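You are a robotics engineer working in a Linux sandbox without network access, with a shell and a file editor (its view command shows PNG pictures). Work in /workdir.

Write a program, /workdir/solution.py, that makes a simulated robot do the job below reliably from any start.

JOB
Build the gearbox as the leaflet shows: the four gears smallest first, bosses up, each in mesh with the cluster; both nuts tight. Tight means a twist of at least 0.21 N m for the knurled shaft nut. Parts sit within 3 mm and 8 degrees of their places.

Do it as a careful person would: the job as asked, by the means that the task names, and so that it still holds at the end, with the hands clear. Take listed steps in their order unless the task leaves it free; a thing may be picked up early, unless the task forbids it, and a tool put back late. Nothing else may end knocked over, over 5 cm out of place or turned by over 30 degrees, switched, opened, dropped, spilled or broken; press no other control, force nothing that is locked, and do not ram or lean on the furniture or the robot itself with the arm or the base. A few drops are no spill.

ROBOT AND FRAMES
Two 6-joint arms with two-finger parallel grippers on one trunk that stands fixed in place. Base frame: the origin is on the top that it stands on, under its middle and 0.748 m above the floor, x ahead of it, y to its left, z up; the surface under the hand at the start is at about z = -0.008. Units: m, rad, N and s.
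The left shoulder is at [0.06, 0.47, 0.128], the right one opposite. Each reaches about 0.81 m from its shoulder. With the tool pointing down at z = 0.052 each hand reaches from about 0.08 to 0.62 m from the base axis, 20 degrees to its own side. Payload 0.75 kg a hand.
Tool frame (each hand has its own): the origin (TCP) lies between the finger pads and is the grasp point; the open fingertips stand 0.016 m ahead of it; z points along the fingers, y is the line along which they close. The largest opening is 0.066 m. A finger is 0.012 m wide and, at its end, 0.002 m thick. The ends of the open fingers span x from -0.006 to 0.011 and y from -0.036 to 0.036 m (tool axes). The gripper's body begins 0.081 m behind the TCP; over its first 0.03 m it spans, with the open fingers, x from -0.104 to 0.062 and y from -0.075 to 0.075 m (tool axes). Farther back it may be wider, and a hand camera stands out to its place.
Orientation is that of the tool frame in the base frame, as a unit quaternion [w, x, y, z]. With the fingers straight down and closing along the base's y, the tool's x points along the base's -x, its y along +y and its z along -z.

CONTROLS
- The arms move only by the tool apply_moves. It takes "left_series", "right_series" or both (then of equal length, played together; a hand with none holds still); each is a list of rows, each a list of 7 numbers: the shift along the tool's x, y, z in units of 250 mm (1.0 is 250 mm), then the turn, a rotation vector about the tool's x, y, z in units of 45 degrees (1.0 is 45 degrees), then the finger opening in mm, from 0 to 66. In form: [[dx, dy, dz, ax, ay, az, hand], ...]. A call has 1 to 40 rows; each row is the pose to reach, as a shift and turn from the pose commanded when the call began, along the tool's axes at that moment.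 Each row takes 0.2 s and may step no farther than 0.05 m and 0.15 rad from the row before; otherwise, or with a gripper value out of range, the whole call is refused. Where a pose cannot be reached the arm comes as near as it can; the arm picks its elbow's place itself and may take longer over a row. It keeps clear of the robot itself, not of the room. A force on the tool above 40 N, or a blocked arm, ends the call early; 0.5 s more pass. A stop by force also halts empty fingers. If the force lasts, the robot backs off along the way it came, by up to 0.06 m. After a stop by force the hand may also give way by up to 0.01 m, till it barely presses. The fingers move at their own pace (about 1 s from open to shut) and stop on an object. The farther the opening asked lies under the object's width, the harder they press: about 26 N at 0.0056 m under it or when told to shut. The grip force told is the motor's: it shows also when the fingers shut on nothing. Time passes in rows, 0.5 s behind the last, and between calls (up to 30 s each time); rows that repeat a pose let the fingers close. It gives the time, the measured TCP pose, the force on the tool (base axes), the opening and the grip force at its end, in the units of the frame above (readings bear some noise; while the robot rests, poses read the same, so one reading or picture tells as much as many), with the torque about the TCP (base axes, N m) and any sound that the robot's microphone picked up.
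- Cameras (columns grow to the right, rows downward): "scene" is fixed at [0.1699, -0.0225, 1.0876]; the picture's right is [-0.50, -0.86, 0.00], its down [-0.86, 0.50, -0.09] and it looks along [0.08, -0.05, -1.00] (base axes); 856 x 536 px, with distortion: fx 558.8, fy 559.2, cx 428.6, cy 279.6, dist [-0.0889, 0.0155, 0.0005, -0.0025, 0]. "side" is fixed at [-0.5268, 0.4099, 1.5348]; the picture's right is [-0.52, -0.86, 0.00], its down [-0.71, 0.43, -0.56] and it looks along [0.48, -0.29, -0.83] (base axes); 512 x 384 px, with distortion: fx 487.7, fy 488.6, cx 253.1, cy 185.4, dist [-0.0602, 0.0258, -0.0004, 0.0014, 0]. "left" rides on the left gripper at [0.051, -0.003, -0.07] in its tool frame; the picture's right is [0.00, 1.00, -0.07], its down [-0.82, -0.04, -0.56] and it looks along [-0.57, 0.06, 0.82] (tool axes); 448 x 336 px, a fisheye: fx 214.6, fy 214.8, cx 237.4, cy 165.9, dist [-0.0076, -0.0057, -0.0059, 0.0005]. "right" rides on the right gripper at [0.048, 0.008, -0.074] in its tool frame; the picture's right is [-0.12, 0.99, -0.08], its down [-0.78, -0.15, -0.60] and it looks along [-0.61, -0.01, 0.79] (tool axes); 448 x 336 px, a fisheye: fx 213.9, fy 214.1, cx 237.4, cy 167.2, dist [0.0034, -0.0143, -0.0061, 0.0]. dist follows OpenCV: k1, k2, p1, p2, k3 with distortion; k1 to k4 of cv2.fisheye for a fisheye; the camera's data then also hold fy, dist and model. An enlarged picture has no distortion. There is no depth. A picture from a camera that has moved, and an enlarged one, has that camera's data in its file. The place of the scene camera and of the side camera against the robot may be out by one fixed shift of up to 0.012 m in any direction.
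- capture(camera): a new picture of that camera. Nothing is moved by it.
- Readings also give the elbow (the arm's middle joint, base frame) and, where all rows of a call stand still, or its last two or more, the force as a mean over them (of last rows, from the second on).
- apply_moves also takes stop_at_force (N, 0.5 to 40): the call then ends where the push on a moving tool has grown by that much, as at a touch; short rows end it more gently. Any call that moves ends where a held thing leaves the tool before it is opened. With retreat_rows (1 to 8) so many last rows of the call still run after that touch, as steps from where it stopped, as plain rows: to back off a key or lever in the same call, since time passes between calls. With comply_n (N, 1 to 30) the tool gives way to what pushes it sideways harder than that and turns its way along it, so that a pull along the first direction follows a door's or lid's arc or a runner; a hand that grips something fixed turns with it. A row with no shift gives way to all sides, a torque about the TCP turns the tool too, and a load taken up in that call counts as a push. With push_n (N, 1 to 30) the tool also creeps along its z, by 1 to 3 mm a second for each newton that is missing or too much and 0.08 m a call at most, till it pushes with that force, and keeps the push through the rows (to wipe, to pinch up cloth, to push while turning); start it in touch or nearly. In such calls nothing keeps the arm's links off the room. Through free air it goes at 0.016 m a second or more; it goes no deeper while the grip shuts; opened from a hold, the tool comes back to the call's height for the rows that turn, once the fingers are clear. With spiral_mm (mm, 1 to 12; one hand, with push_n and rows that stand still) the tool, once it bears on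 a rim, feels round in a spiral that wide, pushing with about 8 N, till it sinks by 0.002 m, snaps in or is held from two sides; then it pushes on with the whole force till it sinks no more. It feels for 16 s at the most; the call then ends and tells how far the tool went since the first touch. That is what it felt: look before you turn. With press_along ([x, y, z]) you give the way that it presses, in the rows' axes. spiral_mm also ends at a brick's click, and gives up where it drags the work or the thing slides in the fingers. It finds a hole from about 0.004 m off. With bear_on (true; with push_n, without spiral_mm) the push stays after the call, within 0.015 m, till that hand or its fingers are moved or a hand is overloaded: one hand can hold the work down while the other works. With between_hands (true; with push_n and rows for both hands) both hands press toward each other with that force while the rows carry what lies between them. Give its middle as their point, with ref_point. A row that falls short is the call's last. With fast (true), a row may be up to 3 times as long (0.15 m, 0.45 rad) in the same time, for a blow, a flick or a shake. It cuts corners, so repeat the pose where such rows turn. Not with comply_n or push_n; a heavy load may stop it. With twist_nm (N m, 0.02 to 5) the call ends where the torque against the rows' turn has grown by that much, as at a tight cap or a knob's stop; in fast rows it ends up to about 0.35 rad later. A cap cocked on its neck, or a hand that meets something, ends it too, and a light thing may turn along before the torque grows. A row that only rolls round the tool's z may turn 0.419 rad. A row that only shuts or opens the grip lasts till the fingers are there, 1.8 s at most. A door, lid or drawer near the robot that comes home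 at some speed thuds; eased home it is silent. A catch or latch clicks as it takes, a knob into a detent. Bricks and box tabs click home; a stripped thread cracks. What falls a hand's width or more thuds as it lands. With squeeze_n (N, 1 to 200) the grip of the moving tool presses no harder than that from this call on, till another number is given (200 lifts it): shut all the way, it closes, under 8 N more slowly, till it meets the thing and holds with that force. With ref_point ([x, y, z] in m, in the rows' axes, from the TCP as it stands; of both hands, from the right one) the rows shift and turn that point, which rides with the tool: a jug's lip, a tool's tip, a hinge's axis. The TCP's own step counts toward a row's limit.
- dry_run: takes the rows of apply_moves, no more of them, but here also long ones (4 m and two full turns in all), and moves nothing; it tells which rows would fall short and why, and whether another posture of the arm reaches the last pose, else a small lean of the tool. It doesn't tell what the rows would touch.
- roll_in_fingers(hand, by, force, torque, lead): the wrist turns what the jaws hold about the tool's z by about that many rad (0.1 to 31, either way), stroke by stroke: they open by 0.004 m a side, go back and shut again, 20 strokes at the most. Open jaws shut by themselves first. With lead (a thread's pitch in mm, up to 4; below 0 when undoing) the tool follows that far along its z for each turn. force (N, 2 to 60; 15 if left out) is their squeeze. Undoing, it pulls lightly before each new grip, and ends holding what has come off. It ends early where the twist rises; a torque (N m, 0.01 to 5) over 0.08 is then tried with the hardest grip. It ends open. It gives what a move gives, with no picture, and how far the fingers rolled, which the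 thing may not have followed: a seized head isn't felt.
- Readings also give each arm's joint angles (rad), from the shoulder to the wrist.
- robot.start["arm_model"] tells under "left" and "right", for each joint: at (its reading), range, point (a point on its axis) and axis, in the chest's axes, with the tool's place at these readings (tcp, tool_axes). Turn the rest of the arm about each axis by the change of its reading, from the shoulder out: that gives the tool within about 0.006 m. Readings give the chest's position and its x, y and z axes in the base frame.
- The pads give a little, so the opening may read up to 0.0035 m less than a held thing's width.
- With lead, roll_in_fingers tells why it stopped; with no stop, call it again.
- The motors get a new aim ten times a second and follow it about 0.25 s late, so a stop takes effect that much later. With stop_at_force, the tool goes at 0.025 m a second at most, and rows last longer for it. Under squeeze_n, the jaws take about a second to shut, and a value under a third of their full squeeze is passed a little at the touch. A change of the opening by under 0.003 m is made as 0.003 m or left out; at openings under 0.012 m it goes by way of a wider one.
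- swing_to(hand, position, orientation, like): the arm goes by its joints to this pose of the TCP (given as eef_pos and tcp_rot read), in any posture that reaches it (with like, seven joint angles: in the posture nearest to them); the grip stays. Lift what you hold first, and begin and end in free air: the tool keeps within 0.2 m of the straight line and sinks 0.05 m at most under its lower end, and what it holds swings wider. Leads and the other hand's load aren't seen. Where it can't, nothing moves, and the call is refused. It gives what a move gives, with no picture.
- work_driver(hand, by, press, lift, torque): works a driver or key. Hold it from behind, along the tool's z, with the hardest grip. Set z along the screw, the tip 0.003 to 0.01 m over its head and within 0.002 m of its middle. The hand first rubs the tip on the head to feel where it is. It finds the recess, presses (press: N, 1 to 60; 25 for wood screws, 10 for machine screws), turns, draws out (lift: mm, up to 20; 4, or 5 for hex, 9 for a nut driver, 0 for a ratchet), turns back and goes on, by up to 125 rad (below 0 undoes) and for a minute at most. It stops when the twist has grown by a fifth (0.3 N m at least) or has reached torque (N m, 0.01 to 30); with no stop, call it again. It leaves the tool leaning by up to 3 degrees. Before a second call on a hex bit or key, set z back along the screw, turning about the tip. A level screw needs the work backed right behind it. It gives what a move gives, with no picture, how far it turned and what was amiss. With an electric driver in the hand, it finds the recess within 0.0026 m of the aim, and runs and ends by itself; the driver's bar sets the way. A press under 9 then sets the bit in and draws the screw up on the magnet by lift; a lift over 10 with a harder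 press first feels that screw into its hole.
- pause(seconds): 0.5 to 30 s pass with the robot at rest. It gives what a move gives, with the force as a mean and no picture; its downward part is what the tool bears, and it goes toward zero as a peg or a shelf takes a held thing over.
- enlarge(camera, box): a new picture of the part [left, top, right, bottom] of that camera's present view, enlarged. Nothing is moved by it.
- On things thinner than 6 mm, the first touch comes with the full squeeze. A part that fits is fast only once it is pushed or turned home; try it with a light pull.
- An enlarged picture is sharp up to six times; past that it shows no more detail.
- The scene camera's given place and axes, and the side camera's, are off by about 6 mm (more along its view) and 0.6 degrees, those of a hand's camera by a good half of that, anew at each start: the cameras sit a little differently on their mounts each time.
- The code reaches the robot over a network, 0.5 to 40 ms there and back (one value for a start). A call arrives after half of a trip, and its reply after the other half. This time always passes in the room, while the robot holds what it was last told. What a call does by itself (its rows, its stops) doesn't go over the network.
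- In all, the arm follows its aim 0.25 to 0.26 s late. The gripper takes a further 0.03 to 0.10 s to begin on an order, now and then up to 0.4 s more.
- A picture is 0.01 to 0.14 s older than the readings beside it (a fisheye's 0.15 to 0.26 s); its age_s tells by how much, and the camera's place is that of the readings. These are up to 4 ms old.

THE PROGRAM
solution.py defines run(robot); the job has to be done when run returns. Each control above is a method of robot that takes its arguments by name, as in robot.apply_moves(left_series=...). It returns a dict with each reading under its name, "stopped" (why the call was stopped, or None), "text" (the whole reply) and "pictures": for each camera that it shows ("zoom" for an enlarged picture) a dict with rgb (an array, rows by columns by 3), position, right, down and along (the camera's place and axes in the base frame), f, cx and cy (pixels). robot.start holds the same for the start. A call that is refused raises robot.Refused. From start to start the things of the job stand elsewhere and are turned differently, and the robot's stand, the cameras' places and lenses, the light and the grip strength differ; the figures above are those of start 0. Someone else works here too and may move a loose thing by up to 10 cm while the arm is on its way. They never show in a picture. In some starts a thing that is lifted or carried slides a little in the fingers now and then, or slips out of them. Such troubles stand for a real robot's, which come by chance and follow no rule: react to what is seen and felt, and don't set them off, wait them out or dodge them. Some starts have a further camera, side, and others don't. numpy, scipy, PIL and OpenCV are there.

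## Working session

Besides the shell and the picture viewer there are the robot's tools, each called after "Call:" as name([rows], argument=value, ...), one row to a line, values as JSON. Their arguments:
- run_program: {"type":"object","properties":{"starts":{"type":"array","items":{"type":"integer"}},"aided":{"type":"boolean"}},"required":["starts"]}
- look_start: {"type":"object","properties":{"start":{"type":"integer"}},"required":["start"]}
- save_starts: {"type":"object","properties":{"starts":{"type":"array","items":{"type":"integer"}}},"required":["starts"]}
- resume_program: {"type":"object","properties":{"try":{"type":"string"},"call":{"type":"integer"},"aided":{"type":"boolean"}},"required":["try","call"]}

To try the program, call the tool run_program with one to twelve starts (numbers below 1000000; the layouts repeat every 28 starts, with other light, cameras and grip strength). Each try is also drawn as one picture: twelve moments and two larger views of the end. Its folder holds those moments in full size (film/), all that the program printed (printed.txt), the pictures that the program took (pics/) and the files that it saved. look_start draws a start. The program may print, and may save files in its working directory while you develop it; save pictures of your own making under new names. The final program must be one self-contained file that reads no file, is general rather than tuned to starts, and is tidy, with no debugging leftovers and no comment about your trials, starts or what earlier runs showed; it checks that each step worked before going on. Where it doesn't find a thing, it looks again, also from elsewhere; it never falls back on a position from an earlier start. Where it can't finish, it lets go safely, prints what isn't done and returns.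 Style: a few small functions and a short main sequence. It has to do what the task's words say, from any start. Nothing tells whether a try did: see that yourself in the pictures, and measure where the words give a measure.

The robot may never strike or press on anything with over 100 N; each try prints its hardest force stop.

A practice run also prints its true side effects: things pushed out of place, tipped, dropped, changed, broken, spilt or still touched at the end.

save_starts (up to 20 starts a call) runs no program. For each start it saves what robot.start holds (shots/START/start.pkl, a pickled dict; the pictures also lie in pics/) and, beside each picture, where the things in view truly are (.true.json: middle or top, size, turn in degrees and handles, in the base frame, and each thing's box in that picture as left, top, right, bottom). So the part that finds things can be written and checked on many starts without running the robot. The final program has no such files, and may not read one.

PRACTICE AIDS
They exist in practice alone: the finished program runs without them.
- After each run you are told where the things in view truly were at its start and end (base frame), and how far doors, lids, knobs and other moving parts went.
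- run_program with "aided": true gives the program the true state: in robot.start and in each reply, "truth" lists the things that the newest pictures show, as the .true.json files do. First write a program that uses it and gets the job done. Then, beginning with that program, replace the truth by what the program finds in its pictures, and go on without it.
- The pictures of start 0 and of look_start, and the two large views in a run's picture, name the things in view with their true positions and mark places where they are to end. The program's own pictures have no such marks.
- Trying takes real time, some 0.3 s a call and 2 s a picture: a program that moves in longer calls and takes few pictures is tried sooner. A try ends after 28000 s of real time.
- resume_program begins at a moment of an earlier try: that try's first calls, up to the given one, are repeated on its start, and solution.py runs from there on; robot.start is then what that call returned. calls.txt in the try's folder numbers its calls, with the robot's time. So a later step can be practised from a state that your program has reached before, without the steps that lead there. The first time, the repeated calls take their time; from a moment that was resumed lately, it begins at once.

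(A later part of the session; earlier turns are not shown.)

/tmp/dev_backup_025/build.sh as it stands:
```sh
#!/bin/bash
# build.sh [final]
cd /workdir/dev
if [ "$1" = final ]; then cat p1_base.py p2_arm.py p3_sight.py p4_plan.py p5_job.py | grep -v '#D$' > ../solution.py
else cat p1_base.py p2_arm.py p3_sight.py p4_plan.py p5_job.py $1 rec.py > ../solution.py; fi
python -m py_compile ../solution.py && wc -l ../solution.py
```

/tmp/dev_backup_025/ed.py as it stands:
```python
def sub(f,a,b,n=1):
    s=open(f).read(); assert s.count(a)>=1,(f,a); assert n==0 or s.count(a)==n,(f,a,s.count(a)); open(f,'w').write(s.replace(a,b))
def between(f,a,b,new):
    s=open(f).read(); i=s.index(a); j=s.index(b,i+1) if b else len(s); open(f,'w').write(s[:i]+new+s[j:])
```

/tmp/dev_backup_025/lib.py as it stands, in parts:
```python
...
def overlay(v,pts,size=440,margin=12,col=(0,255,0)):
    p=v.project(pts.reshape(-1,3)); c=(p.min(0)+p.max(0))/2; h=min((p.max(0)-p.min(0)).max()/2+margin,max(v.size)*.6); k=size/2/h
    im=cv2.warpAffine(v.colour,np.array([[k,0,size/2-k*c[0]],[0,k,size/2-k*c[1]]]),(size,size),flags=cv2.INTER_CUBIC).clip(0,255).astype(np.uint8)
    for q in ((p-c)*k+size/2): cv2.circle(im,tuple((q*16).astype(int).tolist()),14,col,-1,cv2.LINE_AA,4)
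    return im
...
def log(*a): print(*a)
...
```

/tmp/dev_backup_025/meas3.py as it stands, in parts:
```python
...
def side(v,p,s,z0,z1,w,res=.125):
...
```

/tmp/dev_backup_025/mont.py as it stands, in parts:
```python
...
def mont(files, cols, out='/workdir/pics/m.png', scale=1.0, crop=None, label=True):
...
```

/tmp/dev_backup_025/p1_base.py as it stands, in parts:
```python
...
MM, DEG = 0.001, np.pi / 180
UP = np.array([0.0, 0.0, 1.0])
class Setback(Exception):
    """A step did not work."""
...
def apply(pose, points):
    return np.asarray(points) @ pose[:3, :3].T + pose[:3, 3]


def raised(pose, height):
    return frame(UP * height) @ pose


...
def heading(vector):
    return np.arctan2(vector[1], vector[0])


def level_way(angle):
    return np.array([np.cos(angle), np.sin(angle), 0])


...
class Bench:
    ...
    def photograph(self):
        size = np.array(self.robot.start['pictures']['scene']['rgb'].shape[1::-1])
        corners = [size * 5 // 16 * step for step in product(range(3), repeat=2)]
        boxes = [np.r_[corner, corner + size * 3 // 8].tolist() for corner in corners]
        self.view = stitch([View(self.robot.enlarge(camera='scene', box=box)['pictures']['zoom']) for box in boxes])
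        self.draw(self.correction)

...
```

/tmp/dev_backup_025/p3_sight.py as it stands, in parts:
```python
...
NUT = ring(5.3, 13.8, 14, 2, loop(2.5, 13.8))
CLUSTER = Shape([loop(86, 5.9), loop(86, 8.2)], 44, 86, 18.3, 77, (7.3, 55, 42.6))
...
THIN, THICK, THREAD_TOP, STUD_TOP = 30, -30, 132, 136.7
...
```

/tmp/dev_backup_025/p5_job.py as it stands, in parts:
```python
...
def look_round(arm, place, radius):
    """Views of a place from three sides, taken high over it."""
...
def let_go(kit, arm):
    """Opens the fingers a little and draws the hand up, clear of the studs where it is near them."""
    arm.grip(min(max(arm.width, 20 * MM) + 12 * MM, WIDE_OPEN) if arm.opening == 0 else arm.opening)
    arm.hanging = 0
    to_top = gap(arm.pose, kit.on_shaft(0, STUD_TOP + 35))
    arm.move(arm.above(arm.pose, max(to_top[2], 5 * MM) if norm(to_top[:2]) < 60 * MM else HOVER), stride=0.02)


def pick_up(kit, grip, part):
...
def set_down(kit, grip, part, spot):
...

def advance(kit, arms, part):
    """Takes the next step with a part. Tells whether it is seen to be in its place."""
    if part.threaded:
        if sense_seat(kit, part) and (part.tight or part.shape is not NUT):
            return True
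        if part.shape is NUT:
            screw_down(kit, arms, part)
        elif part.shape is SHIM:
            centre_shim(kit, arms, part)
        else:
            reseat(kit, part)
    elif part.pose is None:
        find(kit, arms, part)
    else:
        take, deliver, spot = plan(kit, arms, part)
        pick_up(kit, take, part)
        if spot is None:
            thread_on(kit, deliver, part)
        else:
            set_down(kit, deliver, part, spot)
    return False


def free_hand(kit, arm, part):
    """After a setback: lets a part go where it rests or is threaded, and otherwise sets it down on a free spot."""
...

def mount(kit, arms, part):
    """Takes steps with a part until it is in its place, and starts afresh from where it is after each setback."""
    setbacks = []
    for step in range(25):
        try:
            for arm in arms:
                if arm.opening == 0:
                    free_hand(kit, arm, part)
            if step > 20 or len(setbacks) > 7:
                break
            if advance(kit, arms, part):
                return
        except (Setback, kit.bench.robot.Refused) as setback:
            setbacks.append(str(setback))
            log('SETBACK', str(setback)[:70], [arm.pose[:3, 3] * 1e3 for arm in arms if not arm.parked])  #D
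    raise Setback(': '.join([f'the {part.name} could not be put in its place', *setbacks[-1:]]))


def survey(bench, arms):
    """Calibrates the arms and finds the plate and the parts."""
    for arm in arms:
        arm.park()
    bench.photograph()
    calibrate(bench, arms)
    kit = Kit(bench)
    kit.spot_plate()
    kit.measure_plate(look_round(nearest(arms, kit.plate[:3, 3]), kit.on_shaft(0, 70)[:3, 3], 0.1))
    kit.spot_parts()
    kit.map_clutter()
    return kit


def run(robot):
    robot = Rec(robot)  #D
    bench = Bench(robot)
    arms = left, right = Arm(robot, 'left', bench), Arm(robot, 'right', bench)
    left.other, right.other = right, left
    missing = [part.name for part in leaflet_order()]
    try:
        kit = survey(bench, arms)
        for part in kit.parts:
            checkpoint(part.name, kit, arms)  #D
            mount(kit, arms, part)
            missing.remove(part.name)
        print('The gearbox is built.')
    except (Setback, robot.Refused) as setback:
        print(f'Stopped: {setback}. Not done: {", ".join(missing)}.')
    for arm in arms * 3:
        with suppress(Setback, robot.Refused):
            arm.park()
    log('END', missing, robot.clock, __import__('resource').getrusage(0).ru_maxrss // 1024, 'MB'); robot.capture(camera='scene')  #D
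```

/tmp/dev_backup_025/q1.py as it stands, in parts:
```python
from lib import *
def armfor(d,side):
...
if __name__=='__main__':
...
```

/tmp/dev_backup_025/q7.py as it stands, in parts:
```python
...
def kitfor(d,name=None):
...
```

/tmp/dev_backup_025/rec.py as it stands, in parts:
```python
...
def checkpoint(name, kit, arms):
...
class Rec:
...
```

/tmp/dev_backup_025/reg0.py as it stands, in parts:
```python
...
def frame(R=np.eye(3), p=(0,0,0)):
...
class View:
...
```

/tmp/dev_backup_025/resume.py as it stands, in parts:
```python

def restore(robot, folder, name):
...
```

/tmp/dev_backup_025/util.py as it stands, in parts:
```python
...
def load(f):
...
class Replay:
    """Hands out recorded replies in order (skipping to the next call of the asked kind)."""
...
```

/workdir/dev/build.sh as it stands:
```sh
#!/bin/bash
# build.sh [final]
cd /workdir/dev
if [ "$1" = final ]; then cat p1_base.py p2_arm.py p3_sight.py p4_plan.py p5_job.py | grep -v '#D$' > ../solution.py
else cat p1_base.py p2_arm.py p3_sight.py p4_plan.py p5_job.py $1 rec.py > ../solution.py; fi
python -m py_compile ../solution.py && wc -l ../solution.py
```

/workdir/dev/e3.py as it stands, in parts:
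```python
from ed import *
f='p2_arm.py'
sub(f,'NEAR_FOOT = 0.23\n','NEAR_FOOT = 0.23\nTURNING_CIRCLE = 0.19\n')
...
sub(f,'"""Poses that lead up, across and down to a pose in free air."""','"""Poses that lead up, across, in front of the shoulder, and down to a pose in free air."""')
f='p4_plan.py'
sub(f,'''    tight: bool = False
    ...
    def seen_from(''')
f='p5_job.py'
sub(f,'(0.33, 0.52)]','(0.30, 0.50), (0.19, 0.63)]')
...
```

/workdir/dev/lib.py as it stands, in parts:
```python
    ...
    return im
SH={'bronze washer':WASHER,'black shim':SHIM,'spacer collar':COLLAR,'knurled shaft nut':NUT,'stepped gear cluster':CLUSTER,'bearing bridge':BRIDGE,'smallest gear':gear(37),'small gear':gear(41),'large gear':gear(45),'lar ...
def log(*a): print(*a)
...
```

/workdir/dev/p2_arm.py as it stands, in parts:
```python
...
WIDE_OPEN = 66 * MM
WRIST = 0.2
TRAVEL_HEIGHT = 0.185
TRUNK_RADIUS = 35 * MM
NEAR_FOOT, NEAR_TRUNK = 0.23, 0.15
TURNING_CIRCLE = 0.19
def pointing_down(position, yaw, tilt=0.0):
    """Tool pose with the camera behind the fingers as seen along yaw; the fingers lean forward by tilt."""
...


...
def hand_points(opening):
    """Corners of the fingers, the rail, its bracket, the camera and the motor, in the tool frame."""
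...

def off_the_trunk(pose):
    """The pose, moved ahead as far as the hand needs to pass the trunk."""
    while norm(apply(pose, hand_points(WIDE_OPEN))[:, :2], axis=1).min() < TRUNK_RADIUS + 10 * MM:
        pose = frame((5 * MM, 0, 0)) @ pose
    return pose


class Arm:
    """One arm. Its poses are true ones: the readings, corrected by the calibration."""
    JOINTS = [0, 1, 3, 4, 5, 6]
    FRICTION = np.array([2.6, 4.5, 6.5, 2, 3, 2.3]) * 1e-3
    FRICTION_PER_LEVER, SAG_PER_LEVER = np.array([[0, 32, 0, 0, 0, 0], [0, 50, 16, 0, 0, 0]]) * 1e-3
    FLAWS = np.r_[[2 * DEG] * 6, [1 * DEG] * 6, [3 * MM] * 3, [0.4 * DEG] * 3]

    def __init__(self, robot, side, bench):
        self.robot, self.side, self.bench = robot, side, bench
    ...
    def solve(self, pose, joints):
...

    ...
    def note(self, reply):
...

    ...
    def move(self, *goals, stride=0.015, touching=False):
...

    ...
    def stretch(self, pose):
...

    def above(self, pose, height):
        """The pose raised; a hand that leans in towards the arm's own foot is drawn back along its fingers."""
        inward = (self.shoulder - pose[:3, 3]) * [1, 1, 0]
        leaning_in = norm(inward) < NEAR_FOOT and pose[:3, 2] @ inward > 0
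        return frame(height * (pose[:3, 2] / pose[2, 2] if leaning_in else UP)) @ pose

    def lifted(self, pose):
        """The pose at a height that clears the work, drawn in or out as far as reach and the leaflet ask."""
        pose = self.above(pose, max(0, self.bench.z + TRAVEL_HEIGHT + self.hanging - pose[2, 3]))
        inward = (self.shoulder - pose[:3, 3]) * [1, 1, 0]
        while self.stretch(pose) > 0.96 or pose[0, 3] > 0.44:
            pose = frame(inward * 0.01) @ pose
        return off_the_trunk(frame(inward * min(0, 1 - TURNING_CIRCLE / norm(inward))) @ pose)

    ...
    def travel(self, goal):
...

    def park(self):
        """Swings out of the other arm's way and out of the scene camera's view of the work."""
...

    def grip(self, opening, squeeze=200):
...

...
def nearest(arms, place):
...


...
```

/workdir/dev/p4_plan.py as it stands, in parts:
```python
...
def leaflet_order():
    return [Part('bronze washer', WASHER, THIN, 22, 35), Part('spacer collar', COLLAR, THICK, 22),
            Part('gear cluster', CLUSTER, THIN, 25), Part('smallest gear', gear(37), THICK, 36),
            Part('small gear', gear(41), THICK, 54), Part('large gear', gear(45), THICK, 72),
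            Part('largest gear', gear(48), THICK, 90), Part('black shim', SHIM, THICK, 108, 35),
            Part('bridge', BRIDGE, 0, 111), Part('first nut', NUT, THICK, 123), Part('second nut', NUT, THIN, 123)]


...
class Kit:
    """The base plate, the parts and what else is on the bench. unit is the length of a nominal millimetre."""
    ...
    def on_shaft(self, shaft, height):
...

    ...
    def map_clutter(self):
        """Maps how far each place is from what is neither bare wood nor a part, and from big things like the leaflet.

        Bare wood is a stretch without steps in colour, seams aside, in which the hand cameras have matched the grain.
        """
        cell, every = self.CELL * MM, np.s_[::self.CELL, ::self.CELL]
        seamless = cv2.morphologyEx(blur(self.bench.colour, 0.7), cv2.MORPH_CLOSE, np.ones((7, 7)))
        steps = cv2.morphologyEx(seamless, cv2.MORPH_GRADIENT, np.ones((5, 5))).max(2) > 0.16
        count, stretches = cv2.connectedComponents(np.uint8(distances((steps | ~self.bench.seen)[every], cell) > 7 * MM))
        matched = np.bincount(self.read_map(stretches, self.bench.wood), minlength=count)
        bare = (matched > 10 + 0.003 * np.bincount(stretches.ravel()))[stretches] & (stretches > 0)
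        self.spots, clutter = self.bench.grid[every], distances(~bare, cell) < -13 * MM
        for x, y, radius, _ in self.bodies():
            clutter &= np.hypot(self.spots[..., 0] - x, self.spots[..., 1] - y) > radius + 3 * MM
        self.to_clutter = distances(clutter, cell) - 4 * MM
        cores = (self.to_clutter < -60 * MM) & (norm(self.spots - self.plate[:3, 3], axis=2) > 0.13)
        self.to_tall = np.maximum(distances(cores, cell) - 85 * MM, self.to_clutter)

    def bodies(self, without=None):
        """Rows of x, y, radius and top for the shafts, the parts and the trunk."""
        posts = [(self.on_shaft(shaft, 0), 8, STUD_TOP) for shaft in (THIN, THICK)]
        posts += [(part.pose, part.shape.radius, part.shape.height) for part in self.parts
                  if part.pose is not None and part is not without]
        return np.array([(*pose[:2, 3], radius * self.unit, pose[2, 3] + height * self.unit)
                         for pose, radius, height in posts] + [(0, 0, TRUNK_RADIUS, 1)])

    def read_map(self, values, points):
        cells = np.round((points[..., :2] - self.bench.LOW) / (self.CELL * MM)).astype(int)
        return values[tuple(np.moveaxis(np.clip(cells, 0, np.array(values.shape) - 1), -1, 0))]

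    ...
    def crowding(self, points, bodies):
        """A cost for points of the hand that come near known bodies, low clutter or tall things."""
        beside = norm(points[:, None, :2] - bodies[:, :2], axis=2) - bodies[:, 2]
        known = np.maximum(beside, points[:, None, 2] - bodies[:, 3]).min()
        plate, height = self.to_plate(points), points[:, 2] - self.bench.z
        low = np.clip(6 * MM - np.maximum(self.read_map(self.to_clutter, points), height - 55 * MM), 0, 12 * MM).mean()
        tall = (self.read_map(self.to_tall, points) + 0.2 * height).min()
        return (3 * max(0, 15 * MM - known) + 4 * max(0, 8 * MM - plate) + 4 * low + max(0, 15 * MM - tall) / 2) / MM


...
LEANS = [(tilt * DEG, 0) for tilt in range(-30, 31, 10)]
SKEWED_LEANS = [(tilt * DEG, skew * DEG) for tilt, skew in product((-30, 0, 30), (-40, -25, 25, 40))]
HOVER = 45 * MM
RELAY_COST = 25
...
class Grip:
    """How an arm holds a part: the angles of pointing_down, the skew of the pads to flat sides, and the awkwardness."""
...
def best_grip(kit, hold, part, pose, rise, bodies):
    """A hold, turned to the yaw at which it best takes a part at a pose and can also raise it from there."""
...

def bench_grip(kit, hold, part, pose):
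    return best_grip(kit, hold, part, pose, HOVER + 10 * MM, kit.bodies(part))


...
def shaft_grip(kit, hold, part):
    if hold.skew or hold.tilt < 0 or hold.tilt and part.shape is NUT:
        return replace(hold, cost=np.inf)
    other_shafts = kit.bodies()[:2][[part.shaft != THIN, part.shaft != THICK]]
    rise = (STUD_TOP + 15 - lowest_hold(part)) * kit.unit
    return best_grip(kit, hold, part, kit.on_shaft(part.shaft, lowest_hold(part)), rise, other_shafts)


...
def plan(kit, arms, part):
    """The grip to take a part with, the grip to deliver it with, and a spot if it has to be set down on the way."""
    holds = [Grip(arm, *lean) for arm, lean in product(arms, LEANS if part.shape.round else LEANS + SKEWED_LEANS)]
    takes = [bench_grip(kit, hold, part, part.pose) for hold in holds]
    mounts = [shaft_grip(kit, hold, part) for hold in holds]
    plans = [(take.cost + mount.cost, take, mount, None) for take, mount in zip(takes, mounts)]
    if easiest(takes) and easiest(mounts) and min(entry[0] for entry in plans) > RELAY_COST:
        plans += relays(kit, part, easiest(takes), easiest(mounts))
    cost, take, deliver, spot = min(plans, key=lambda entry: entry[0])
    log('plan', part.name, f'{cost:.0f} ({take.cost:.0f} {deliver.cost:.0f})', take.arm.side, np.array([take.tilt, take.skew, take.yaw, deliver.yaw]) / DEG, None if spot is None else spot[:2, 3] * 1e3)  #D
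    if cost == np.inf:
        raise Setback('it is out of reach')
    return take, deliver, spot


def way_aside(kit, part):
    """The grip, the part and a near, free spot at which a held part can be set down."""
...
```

```bash
cd /workdir/dev; python - <<'E'
from ed import *
between('p2_arm.py','def off_the_trunk','class Arm:','''def to_trunk(points):
    """How near points come to the trunk, a pole that leans back above its foot."""
    x, y, z = points.T
    return np.hypot(x + 0.4 * np.maximum(0, z - 0.1), y).min() - 35 * MM


def off_the_trunk(pose):
    """The pose, moved ahead as far as the hand needs to pass the trunk."""
    while to_trunk(apply(pose, hand_points(WIDE_OPEN))) < 10 * MM:
        pose = frame((5 * MM, 0, 0)) @ pose
    return pose


''')
sub('p2_arm.py','TRUNK_RADIUS = 35 * MM\n','')
between('p4_plan.py','    def bodies(','    def read_map','''    def bodies(self, parts):
        """Rows of x, y, radius and top for the shafts and some parts; a toothed one is a wheel and a hub."""
        posts = [(self.on_shaft(shaft, 0), 8, STUD_TOP) for shaft in (THIN, THICK)]
        for pose, shape in ((part.pose, part.shape) for part in parts if part.pose is not None):
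            posts += [(pose, 25 if shape.teeth else shape.radius, shape.height)]
            posts += [(pose, shape.radius, height) for height in shape.teeth[:1]]
        return np.array([(*pose[:2, 3], radius * self.unit, pose[2, 3] + height * self.unit)
                         for pose, radius, height in posts])

    def around(self, part):
        return self.bodies(other for other in self.parts if other is not part)

    def built_before(self, part):
        earlier = self.parts[:self.parts.index(part)]
        return self.bodies(replace(other, pose=self.on_shaft(other.shaft, other.seat)) for other in earlier)

''')
sub('p4_plan.py','in self.bodies():','in self.bodies(self.parts):')
sub('p4_plan.py','kit.bodies(part)','kit.around(part)',2)
sub('p4_plan.py','kit.bodies()[:2][','kit.bodies([])[')
sub('p4_plan.py','known = np.maximum(beside, points[:, None, 2] - bodies[:, 3]).min()','known = min(np.maximum(beside, points[:, None, 2] - bodies[:, 3]).min(), to_trunk(points))')
sub('p4_plan.py','''def bench_grip(kit, hold, part, pose):
    return best_grip(kit, hold, part, pose, HOVER + 10 * MM, kit.around(part))
''','''def holds_of(arms, shape):
    return [Grip(arm, *lean) for arm, lean in product(arms, LEANS if shape.round else LEANS + SKEWED_LEANS)]


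def bench_grip(kit, hold, part, pose, obstacles=Kit.around):
    return best_grip(kit, hold, part, pose, HOVER + 10 * MM, obstacles(kit, part))


def easiest_take(kit, arms, part, obstacles):
    grips = (bench_grip(kit, hold, part, part.pose, obstacles) for hold in holds_of(arms, part.shape))
    return min(grips, key=lambda grip: grip.cost)
''')
sub('p4_plan.py','''    holds = [Grip(arm, *lean) for arm, lean in product(arms, LEANS if part.shape.round else LEANS + SKEWED_LEANS)]
''','''    holds = holds_of(arms, part.shape)
''')
sub('p5_job.py','''def advance(kit, arms, part):''','''def make_room(kit, arms, part):
    """Moves a part aside if the gears would box it in before its turn comes. Tells whether it can stay where it is."""
    if part.pose is None:
        return True
    now, later = (easiest_take(kit, arms, part, obstacles) for obstacles in (Kit.around, Kit.built_before))
    log('room', part.name, f'{now.cost:.0f} {later.cost:.0f}', now.arm.side, np.array([now.tilt, now.yaw]) / DEG)  #D
    if later.cost <= now.cost + RELAY_COST:
        return True
    pick_up(kit, now, part)
    set_down(kit, *way_aside(kit, part))
    return False


def advance(kit, arms, part):''')
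between('p5_job.py','def mount(','def survey','''def persevere(task, kit, arms, part):
    """Takes a task's steps with a part until it is done, and starts afresh from where it is after each setback."""
    setbacks = []
    for step in range(25):
        try:
            for arm in arms:
                if arm.opening == 0:
                    free_hand(kit, arm, part)
            if step > 20 or len(setbacks) > 7:
                break
            if task(kit, arms, part):
                return
        except (Setback, kit.bench.robot.Refused) as setback:
            setbacks.append(str(setback))
            log('SETBACK', str(setback)[:70], [arm.pose[:3, 3] * 1e3 for arm in arms if not arm.parked])  #D
    raise Setback(': '.join([f'the {part.name} could not be put in its place', *setbacks[-1:]]))


''')
sub('p5_job.py','''        for part in kit.parts:
            checkpoint''','''        checkpoint('survey', kit, arms)  #D
        for part in kit.parts:
            with suppress(Setback):
                persevere(make_room, kit, arms, part)
        for part in kit.parts:
            checkpoint''')
sub('p5_job.py','mount(kit, arms, part)','persevere(advance, kit, arms, part)')
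E
cat > q17.py <<'E'
from q7 import *
Arm.clears_itself=lambda *a:True
np.set_printoptions(precision=0)
for d in sys.argv[1:]:
    R,K,A=kitfor(d); K.map_clutter(); o=[]
    for p in K.parts:
        if p.pose is None: continue
        a,b=(easiest_take(K,A,p,ob) for ob in (Kit.around,Kit.built_before))
        if b.cost>a.cost+2 or a.cost>40: o.append(f'{p.name} {a.cost:.0f} {b.cost:.0f} ({a.arm.side[0]} {a.tilt/DEG:.0f} {a.yaw/DEG:.0f} | {b.arm.side[0]} {b.tilt/DEG:.0f} {b.yaw/DEG:.0f})')
    print(d,'; '.join(o))
E
python q17.py $(cd ../runs; ls -d 024_* 025_*); python q13.py 025_start48 | tail -2
```

```text
024_start103 first nut 0 9 (r 0 76 | r -20 136)
024_start38 second nut 3 15 (r 0 9 | r 20 159)
024_start39 first nut 9 54 (l 20 -116 | r 0 146)
024_start41 first nut 3 9 (r 0 3 | r 20 3)
024_start42 
024_start61 
024_start85 
024_start91 second nut 3 22 (r 0 143 | r 0 23)
025_start103 
025_start39 first nut 9 55 (l 20 -116 | r 0 146)
025_start42 
025_start44 
025_start45 bridge 0 12 (l 0 270 | l 30 270)
025_start46 first nut 4 12 (r 0 164 | l 30 -30)
025_start48 
025_start51 second nut 13 27 (r 20 172 | r 30 187)
plan first nut 39 (7 7) right [20.  0. 88. 83.] [  90. -212.]
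plan second nut 9 (9 0) right [  0.   0. -37.  61.] None
```

```bash
cd /workdir/dev; grep "===== bronze" ../runs/025_*/log.txt; cat > exp7.py <<'E'


def which(robot, prefix, name):
    import glob, re
    best = []
    for f in glob.glob(f'/workdir/runs/{prefix}*/log.txt'):
        m = re.search(f'===== {name} ([0-9.]+)', open(f).read())
        if m: best.append((abs(float(m.group(1)) - robot.start['clock']), f.split('/')[-2]))
    return min(best)[1]


def run(robot):
    import pickle
    robot = Rec(robot); kit, arms = restore(robot, which(robot, '025_', 'bronze washer'), 'bronze washer')
    for arm in arms: arm.park()
    kit.bench.photograph(); before = kit.bench.view; out = []
    for part in (kit.parts[1], kit.parts[9], kit.parts[10], kit.parts[2]):
        try:
            take = min((bench_grip(kit, Grip(arm, t * DEG, 0), part, part.pose) for arm in arms for t in (-35, 35)), key=lambda g: g.cost)
            log(part.name, take.cost, take.tilt)
            pick_up(kit, take, part); arm = take.arm
            part.grip = replace(take, tilt=-take.tilt)
            grip, _, spot = way_aside(kit, part)
            tool = grip.tool(kit, NUT, spot)
            arm.travel(raised(tool, 90 * MM)); arm.move(raised(tool, (75 if part.shape is CLUSTER else 12) * MM), touching=True)
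            let_go(kit, arm); part.pose = spot
        except Setback as e:
            log('SETBACK', e); let_go(kit, take.arm)
    for arm in arms: arm.park()
    kit.bench.photograph()
    truth = robot.capture(camera='scene')['truth']
    for t in truth:
        if any(w in t['name'] for w in ('collar', 'shaft nut', 'cluster')):
            log(t); place = np.array(t['middle'])
            out.append((t, [v.__dict__ for v in look_round(nearest(arms, place), place, (45 if 'cluster' not in t['name'] else 75) * MM)]))
    for arm in arms: arm.park()
    pickle.dump((before.__dict__, kit.bench.view.__dict__, kit.bench.z, kit.unit, kit.plate, out), open('tipped.pkl', 'wb'))
E
./build.sh "resume.py exp7.py"
```

```text
../runs/025_start103/log.txt:[ 64] ===== bronze washer 153.9
../runs/025_start39/log.txt:[ 64] ===== bronze washer 154.4
../runs/025_start42/log.txt:[ 64] ===== bronze washer 153.8
../runs/025_start44/log.txt:[ 64] ===== bronze washer 156.4
../runs/025_start45/log.txt:[ 64] ===== bronze washer 154.1
../runs/025_start46/log.txt:[ 64] ===== bronze washer 155.3
../runs/025_start48/log.txt:[ 64] ===== bronze washer 154.4
../runs/025_start51/log.txt:[ 64] ===== bronze washer 154.0
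1620 ../solution.py
```

Call:
resume_program(try="025_start44", call=64, aided=true)

```text
start 44: the program crashed; ended at 286 s after 71 calls; force stops 0; side effects: none; picture: runs/027_start44/film.png
truly, at the start (base frame, m): bronze washer middle [0.224, 0.273, 0.035], turned -87.0 degrees; spacer collar middle [0.207, -0.207, 0.006], turned -89.0 degrees; black shim middle [0.227, 0.226, 0.035], turned -87.0 degrees; stepped gear cluster middle [0.056, 0.179, 0.04], turned -134.0 degrees; smallest gear middle [0.212, -0.336, 0.008], turned 156.0 degrees; small gear middle [0.383, -0.368, 0.008], turned 6.0 degrees; large gear middle [0.36, 0.273, 0.008], turned -43.0 degrees; largest gear middle [0.08, -0.149, 0.008], turned 76.0 degrees; bearing bridge middle [0.342, 0.089, 0.005], turned 48.0 degrees; knurled shaft nut middle [0.439, 0.149, 0.006], turned -138.0 degrees; knurled shaft nut middle [0.35, -0.235, 0.006], turned 60.0 degrees; leaflet middle [0.576, -0.104, 0.136], turned -86.0 degrees; throttle slide middle [0.344, 0.402, 0.04], turned -62.0 degrees; red choke plunger middle [0.341, 0.454, 0.036], turned -87.0 degrees; knurled tower cap middle [0.204, 0.408, 0.016], turned -137.0 degrees; silver pilot jet middle [0.338, 0.507, 0.033], turned -87.0 degrees
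truly, at the end (base frame, m): bronze washer middle [0.224, 0.273, 0.035], turned -87.0 degrees; spacer collar middle [0.279, -0.289, 0.012], turned 130.0 degrees; black shim middle [0.227, 0.226, 0.035], turned -87.0 degrees; stepped gear cluster middle [0.08, 0.231, 0.04], turned -121.0 degrees; smallest gear middle [0.212, -0.336, 0.008], turned 156.0 degrees; small gear middle [0.383, -0.368, 0.008], turned 6.0 degrees; large gear middle [0.36, 0.273, 0.008], turned -43.0 degrees; largest gear middle [0.08, -0.149, 0.008], turned 76.0 degrees; bearing bridge middle [0.342, 0.089, 0.005], turned 48.0 degrees; knurled shaft nut middle [0.299, 0.187, 0.012], turned -108.0 degrees; knurled shaft nut middle [0.299, -0.282, 0.006], turned 92.0 degrees; float chamber lid middle [0.234, 0.853, 0.006], turned -107.0 degrees; slide spring middle [0.238, 0.586, 0.012], turned -54.0 degrees; red fibre gasket middle [0.205, 0.974, 0.026], turned -87.0 degrees; orange air filter middle [0.227, 0.509, 0.024], turned -36.0 degrees; brass main jet middle [0.335, 0.559, 0.031], turned -87.0 degrees
Traceback (most recent call last):
  File "solution.py", line 1580, in run
    log(t); place = np.array(t['middle'])
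                             ~^^^^^^^^^^
KeyError: 'middle'
```

Call:
resume_program(try="025_start46", call=64, aided=true)

```text
start 46: the program crashed; ended at 274 s after 68 calls; force stops 0; side effects: none; picture: runs/028_start46/film.png
truly, at the start (base frame, m): bronze washer middle [0.297, 0.31, 0.03], turned -95.0 degrees; spacer collar middle [0.141, -0.023, 0.001], turned -175.0 degrees; black shim middle [0.293, 0.264, 0.03], turned -95.0 degrees; stepped gear cluster middle [0.136, 0.101, 0.035], turned 154.0 degrees; smallest gear middle [0.303, -0.371, 0.003], turned 94.0 degrees; small gear middle [0.408, 0.275, 0.003], turned -166.0 degrees; large gear middle [0.085, -0.217, 0.003], turned -77.0 degrees; largest gear middle [0.345, -0.254, 0.003], turned 110.0 degrees; bearing bridge middle [0.353, 0.185, 0.001], turned -139.0 degrees; knurled shaft nut middle [0.192, -0.01, 0.002], turned -179.0 degrees; knurled shaft nut middle [0.168, -0.175, 0.002], turned 148.0 degrees; leaflet middle [0.584, -0.033, 0.127], turned -102.0 degrees; throttle slide middle [0.434, 0.421, 0.036], turned -70.0 degrees; knurled tower cap middle [0.37, 0.431, 0.011], turned -112.0 degrees; red choke plunger middle [0.437, 0.474, 0.032], turned -95.0 degrees; orange air filter middle [0.285, 0.476, 0.02], turned -70.0 degrees
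truly, at the end (base frame, m): bronze washer middle [0.297, 0.31, 0.03], turned -95.0 degrees; spacer collar middle [0.222, -0.275, 0.008], turned 141.0 degrees; black shim middle [0.293, 0.264, 0.03], turned -95.0 degrees; stepped gear cluster middle [0.082, 0.163, 0.019], turned -93.0 degrees; smallest gear middle [0.303, -0.371, 0.003], turned 94.0 degrees; small gear middle [0.408, 0.275, 0.003], turned -166.0 degrees; large gear middle [0.085, -0.217, 0.003], turned -77.0 degrees; largest gear middle [0.345, -0.254, 0.003], turned 110.0 degrees; bearing bridge middle [0.353, 0.185, 0.001], turned -139.0 degrees; knurled shaft nut middle [0.132, -0.154, 0.002], turned -122.0 degrees; knurled shaft nut middle [0.196, -0.155, 0.002], turned 98.0 degrees; orange air filter middle [0.285, 0.476, 0.02], turned -70.0 degrees
Traceback (most recent call last):
  File "solution.py", line 1571, in run
    arm.travel(raised(tool, 90 * MM)); arm.move(raised(tool, (75 if part.shape is CLUSTER else 12) * MM), touching=True)
    ~~~~~~~~~~^^^^^^^^^^^^^^^^^^^^^^^
  File "solution.py", line 484, in travel
    self.follow(self.route(goal))
    ~~~~~~~~~~~^^^^^^^^^^^^^^^^^^
  File "solution.py", line 409, in follow
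    raise Setback(stopped)
<run_path>.Setback: a pose is out of reach

During handling of the above exception, another exception occurred:

Traceback (most recent call last):
  File "solution.py", line 1574, in run
    log('SETBACK', e); let_go(kit, take.arm)
                       ~~~~~~^^^^^^^^^^^^^^^
  File "solution.py", line 1280, in let_go
    arm.move(arm.above(arm.pose, max(to_top[2], 5 * MM) if norm(to_top[:2]) < 60 * MM else HOVER), stride=0.02)
    ~~~~~~~~^^^^^^^^^^^^^^^^^^^^^^^^^^^^^^^^^^^^^^^^^^^^^^^^^^^^^^^^^^^^^^^^^^^^^^^^^^^^^^^^^^^^^^^^^^^^^^^^^^^
  File "solution.py", line 415, in move
    self.follow(through([self.pose, *goals], stride)[1:], touching)
    ~~~~~~~~~~~^^^^^^^^^^^^^^^^^^^^^^^^^^^^^^^^^^^^^^^^^^^^^^^^^^^^
  File "solution.py", line 409, in follow
    raise Setback(stopped)
<run_path>.Setback: a pose is out of reach
```

```bash
cd /workdir/dev; tail -3 ../runs/027_start44/log.txt | cut -c1-400; tail -8 ../runs/028_start46/log.txt | cut -c1-300; tail -1 ../runs/027_start44/calls.txt | cut -c1-100; tail -1 ../runs/028_start46/calls.txt | cut -c1-100
python - <<'E'
s=open('exp7.py').read()
s=s[:s.index('def which')]+'''def run(robot):
    import pickle
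    folder = '025_start44' if robot.start['clock'] > 280 else '025_start46'
    robot = Rec(robot); kit, arms = restore(robot, folder, 'bronze washer'); out = []
    for arm in arms * 2:
        with suppress(Setback): arm.park()
    kit.bench.photograph()
    places = [(0.279, -0.289, 0.012), (0.299, 0.187, 0.012)] if '44' in folder else [(0.222, -0.275, 0.008), (0.082, 0.163, 0.019)]
    for place in map(np.array, places):
        out.append((place, [v.__dict__ for v in look_round(nearest(arms, place), place, (45 if place[2] < .015 else 75) * MM)]))
    pickle.dump((kit.bench.view.__dict__, kit.bench.z, kit.unit, kit.plate, out), open('tipped.pkl', 'wb'))
    for arm in arms: arm.park()
'''
open('exp8.py','w').write(s)
E
./build.sh "resume.py exp8.py"
```

```text
[ 54]    descend 0 [ 0.1 -0.  -0.2]
[ 54]   at grip [ 0.1 -0.1 -0.2]
[ 71] {'name': 'spacer collar', 'centre': [0.279, -0.289, 0.012], 'size': [0.026, 0.026, 0.013], 'yaw': 130.0, 'tilt': 90, 'foot_top_z': [-0.002, 0.026]}
[ 60]   inspect 0.72 [-0.2 -1.2] 
[ 62]    descend 0 [0.7 0.4 0.4]
[ 63]    descend 0 [-0.1 -0.4 -0.5]
[ 63]   at grip [-0.1 -0.4 -0.5]
[ 66]    .. apply_moves {'left hand out of reach, approached as far as the arm can': 'row 3 (row 3: joint 5 at its end (1 is at the shoulder); short by 0.008 m and 0.0 rad)'}
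[ 66] SETBACK a pose is out of reach
[ 67]    .. apply_moves {'heard': 'thud'}
[ 68]    .. apply_moves {'left hand out of reach, approached as far as the arm can': 'row 1 (row 1: joint 5 at its end (1 is at the shoulder); short by 0.01 m and 0.017 rad)'}
135 286.4 s capture
132 274.1 s apply_moves
1597 ../solution.py
```

Call:
resume_program(try="027_start44", call=135)

```text
start 44: the program ran to its end; ended at 338 s after 30 calls; force stops 0; side effects: none; picture: runs/029_start44/film.png
truly, at the start (base frame, m): bronze washer middle [0.224, 0.273, 0.035], turned -87.0 degrees; spacer collar middle [0.207, -0.207, 0.006], turned -89.0 degrees; black shim middle [0.227, 0.226, 0.035], turned -87.0 degrees; stepped gear cluster middle [0.056, 0.179, 0.04], turned -134.0 degrees; smallest gear middle [0.212, -0.336, 0.008], turned 156.0 degrees; small gear middle [0.383, -0.368, 0.008], turned 6.0 degrees; large gear middle [0.36, 0.273, 0.008], turned -43.0 degrees; largest gear middle [0.08, -0.149, 0.008], turned 76.0 degrees; bearing bridge middle [0.342, 0.089, 0.005], turned 48.0 degrees; knurled shaft nut middle [0.439, 0.149, 0.006], turned -138.0 degrees; knurled shaft nut middle [0.35, -0.235, 0.006], turned 60.0 degrees; leaflet middle [0.576, -0.104, 0.136], turned -86.0 degrees; throttle slide middle [0.344, 0.402, 0.04], turned -62.0 degrees; red choke plunger middle [0.341, 0.454, 0.036], turned -87.0 degrees; knurled tower cap middle [0.204, 0.408, 0.016], turned -137.0 degrees; silver pilot jet middle [0.338, 0.507, 0.033], turned -87.0 degrees
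truly, at the end (base frame, m): bronze washer middle [0.224, 0.273, 0.035], turned -87.0 degrees; spacer collar middle [0.279, -0.289, 0.012], turned 130.0 degrees; black shim middle [0.227, 0.226, 0.035], turned -87.0 degrees; stepped gear cluster middle [0.08, 0.231, 0.04], turned -121.0 degrees; smallest gear middle [0.212, -0.336, 0.008], turned 156.0 degrees; small gear middle [0.383, -0.368, 0.008], turned 6.0 degrees; large gear middle [0.36, 0.273, 0.008], turned -43.0 degrees; largest gear middle [0.08, -0.149, 0.008], turned 76.0 degrees; bearing bridge middle [0.342, 0.089, 0.005], turned 48.0 degrees; knurled shaft nut middle [0.299, 0.187, 0.012], turned -108.0 degrees; knurled shaft nut middle [0.299, -0.282, 0.006], turned 92.0 degrees; float chamber lid middle [0.234, 0.853, 0.006], turned -107.0 degrees; slide spring middle [0.238, 0.586, 0.012], turned -54.0 degrees; red fibre gasket middle [0.205, 0.974, 0.026], turned -87.0 degrees; orange air filter middle [0.227, 0.509, 0.024], turned -36.0 degrees; brass main jet middle [0.335, 0.559, 0.031], turned -87.0 degrees
```

```bash
cd /workdir/dev; grep -c "joint 5 at its end" ../runs/*/log.txt | grep -v ":0"; cat > q18.py <<'E'
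from q1 import *
R,a=armfor('025_start46','left'); print(a.limits.T)
R2=Replay('/workdir/runs/028_start46'); a.note(R2.L[66][3]); print(a.joints,a.pose)
for z in (0.06,0.185,0.26):
  for t in (0,-10,-20,-30):
    o=[]
    for r in (.19,.25,.3,.35,.4,.45,.5,.55):
        p=pointing_down((a.shoulder[0]+r,a.shoulder[1],z),0,t*DEG); j=np.array([0,.2,1.2,0,1.7,0])
        for _ in range(5): j=a.solve(p,j)
        o.append(j[4] if a.stretch(p)<.985 else np.nan)
    print(z,t,np.array(o))
E
python q18.py
```

```text
../runs/018_start63/log.txt:1
../runs/024_start42/log.txt:8
../runs/028_start46/log.txt:2
[[-3.05 -1.82  0.03 -3.05 -1.83 -3.05]
 [ 3.05  1.22  3.11  3.05  2.2   3.05]]
pics 14 13Traceback (most recent call last):
  File "/workdir/dev/q18.py", line 3, in <module>
    R2=Replay('/workdir/runs/028_start46'); a.note(R2.L[66][3]); print(a.joints,a.pose)
  File "/workdir/dev/util.py", line 50, in __init__
    p['rgb']=np.array(Image.open(f'{d}/pics/000_{c}.png').convert('RGB'))
                      ~~~~~~~~~~^^^^^^^^^^^^^^^^^^^^^^^^^
    fp = builtins.open(filename, "rb")
FileNotFoundError: [Errno 2] No such file or directory: '/workdir/runs/028_start46/pics/000_zoom.png'
```

```bash
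cd /workdir/dev; sed -i "s#R2=Replay('/workdir/runs/028_start46'); a.note(R2.L\[66\]\[3\])#a.note(unpickle('/workdir/runs/028_start46/calls.pkl')[66][3])#" q18.py; python q18.py; cat > q19.py <<'E'
from lib import *
def mk(d):
    v=View.__new__(View); v.__dict__.update(d); return v
def tippedviews(d):
    S,z,unit,plate,out=pickle.load(open(f'/workdir/runs/{d}/tipped.pkl','rb'))
    return mk(S),z,unit,plate,[(p,[mk(v) for v in V]) for p,V in out]
if __name__=='__main__':
    S,z,unit,plate,out=tippedviews(sys.argv[1]); ims=[]
    for p,V in out:
        ims+=[overlay(v,p+np.array([[.03,.03,0],[-.03,-.03,0],[.03,-.03,0],[-.03,.03,0]]),360,0) for v in [S]+V]
    mont(ims,4,'/workdir/pics/a.png')
E
python q19.py 029_start44
```

```text
[[-3.05 -1.82  0.03 -3.05 -1.83 -3.05]
 [ 3.05  1.22  3.11  3.05  2.2   3.05]]
[ 1.35  0.53  1.05  0.02  2.18 -0.06] [[-0.17  0.98 -0.13  0.14]
 [ 0.8   0.21  0.57  0.09]
 [ 0.58 -0.01 -0.81  0.19]
 [ 0.    0.    0.    1.  ]]
0.06 0 [0.97 0.95 0.97 1.01 1.08 1.16 1.27 1.44]
0.06 -10 [1.12 1.13 1.16 1.22 1.3  1.4  1.54  nan]
0.06 -20 [1.25 1.29 1.35 1.42 1.52 1.64 1.84  nan]
0.06 -30 [1.39 1.45 1.52 1.61 1.73 1.89  nan  nan]
0.185 0 [1.47 1.42 1.41 1.42 1.47 1.54 1.66  nan]
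0.185 -10 [1.6  1.57 1.58 1.61 1.68 1.78 1.97  nan]
0.185 -20 [1.72 1.72 1.74 1.8  1.88 2.03  nan  nan]
0.185 -30 [1.84 1.86 1.9  1.98 2.09 2.31  nan  nan]
0.26 0 [1.72 1.67 1.66 1.67 1.72 1.81  nan  nan]
0.26 -10 [1.85 1.82 1.83 1.86 1.94 2.08  nan  nan]
0.26 -20 [1.98 1.97 1.99 2.05 2.16  nan  nan  nan]
0.26 -30 [2.09 2.11 2.15 2.23 2.38  nan  nan  nan]
```

View /workdir/pics/a.png

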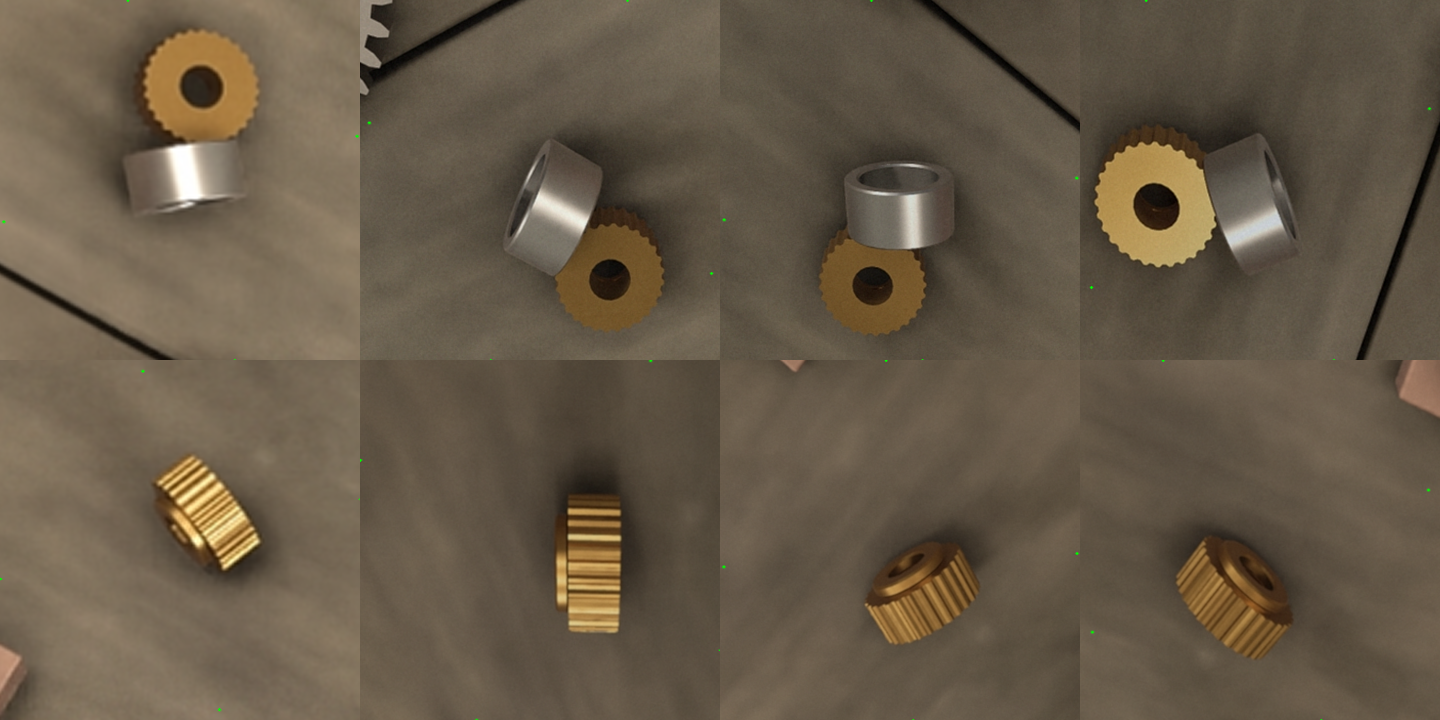

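```bash
cd /workdir/dev; python - <<'E'
from ed import *
sub('p2_arm.py','''    def above(self, pose, height):''','''    def wrist_bend(self, pose):
        way = apply(pose, (0, 0, -WRIST)) - self.shoulder
        slope = np.arcsin(way[2] / norm(way)) - np.arccos(min(1, self.stretch(pose)))
        return np.arccos((level_way(heading(way)) * np.cos(slope) + UP * np.sin(slope)) @ pose[:3, 2])

    def above(self, pose, height):''')
sub('p2_arm.py','''        while self.stretch(pose) > 0.96 or pose[0, 3] > 0.44:
            pose = frame(inward * 0.01) @ pose
''','''        while norm(inward) > TURNING_CIRCLE and (self.stretch(pose) > 0.96 or self.wrist_bend(pose) > 2.1
                                                 or pose[0, 3] > 0.44):
            pose, inward = frame(inward * 0.01) @ pose, inward * 0.99
''')
E
cat >> q18.py <<'E'
for z,t,r,yaw in ((.185,-30,.4,0),(.26,-20,.35,0),(.185,30,.4,150),(.185,30,.45,90),(.185,0,.5,0)):
    p=pointing_down((a.shoulder[0]+r,a.shoulder[1],z),yaw*DEG,t*DEG); j=np.array([0,.2,1.2,0,1.7,0])
    for _ in range(8): j=a.solve(p,j)
    print(j[4],a.wrist_bend(p),a.lifted(p)[:3,3]-a.shoulder)
E
python q18.py | tail -5; ./build.sh "resume.py exp8.py"
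```

```text
0.185 -30 [1.84 1.86 1.9  1.98 2.09 2.31  nan  nan]
0.26 0 [1.72 1.67 1.66 1.67 1.72 1.81  nan  nan]
0.26 -10 [1.85 1.82 1.83 1.86 1.94 2.08  nan  nan]
0.26 -20 [1.98 1.97 1.99 2.05 2.16  nan  nan  nan]
0.26 -30 [2.09 2.11 2.15 2.23 2.38  nan  nan  nan]
1603 ../solution.pyTraceback (most recent call last):
  File "/workdir/dev/q18.py", line 15, in <module>
    print(j[4],a.wrist_bend(p),a.lifted(p)[:3,3]-a.shoulder)
                               ~~~~~~~~^^^
  File "p2_arm.py", line 199, in lifted
    pose = self.above(pose, max(0, self.bench.z + TRAVEL_HEIGHT + self.hanging - pose[2, 3]))
                                   ^^^^^^^^^^^^
AttributeError: 'NoneType' object has no attribute 'z'
```

Call:
resume_program(try="028_start46", call=132)

```text
start 46: the program ran to its end; ended at 336 s after 32 calls; force stops 0; side effects: gb cluster was dropped, not set down; picture: runs/030_start46/film.png
truly, at the start (base frame, m): bronze washer middle [0.297, 0.31, 0.03], turned -95.0 degrees; spacer collar middle [0.141, -0.023, 0.001], turned -175.0 degrees; black shim middle [0.293, 0.264, 0.03], turned -95.0 degrees; stepped gear cluster middle [0.136, 0.101, 0.035], turned 154.0 degrees; smallest gear middle [0.303, -0.371, 0.003], turned 94.0 degrees; small gear middle [0.408, 0.275, 0.003], turned -166.0 degrees; large gear middle [0.085, -0.217, 0.003], turned -77.0 degrees; largest gear middle [0.345, -0.254, 0.003], turned 110.0 degrees; bearing bridge middle [0.353, 0.185, 0.001], turned -139.0 degrees; knurled shaft nut middle [0.192, -0.01, 0.002], turned -179.0 degrees; knurled shaft nut middle [0.168, -0.175, 0.002], turned 148.0 degrees; leaflet middle [0.584, -0.033, 0.127], turned -102.0 degrees; throttle slide middle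 [0.434, 0.421, 0.036], turned -70.0 degrees; knurled tower cap middle [0.37, 0.431, 0.011], turned -112.0 degrees; red choke plunger middle [0.437, 0.474, 0.032], turned -95.0 degrees; orange air filter middle [0.285, 0.476, 0.02], turned -70.0 degrees
truly, at the end (base frame, m): bronze washer middle [0.297, 0.31, 0.03], turned -95.0 degrees; spacer collar middle [0.222, -0.275, 0.008], turned 141.0 degrees; black shim middle [0.293, 0.264, 0.03], turned -95.0 degrees; stepped gear cluster middle [0.138, 0.095, 0.035], turned 154.0 degrees; smallest gear middle [0.303, -0.371, 0.003], turned 94.0 degrees; small gear middle [0.408, 0.275, 0.003], turned -166.0 degrees; large gear middle [0.085, -0.217, 0.003], turned -77.0 degrees; largest gear middle [0.345, -0.254, 0.003], turned 110.0 degrees; bearing bridge middle [0.353, 0.185, 0.001], turned -139.0 degrees; knurled shaft nut middle [0.134, -0.149, 0.002], turned -129.0 degrees; knurled shaft nut middle [0.2, -0.161, 0.002], turned 91.0 degrees; orange air filter middle [0.285, 0.476, 0.02], turned -70.0 degrees
```

```bash
cd /workdir/dev; cat ../runs/030_start46/log.txt | cut -c1-250 | head; python q19.py 030_start46
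```

```text
(no output)
```

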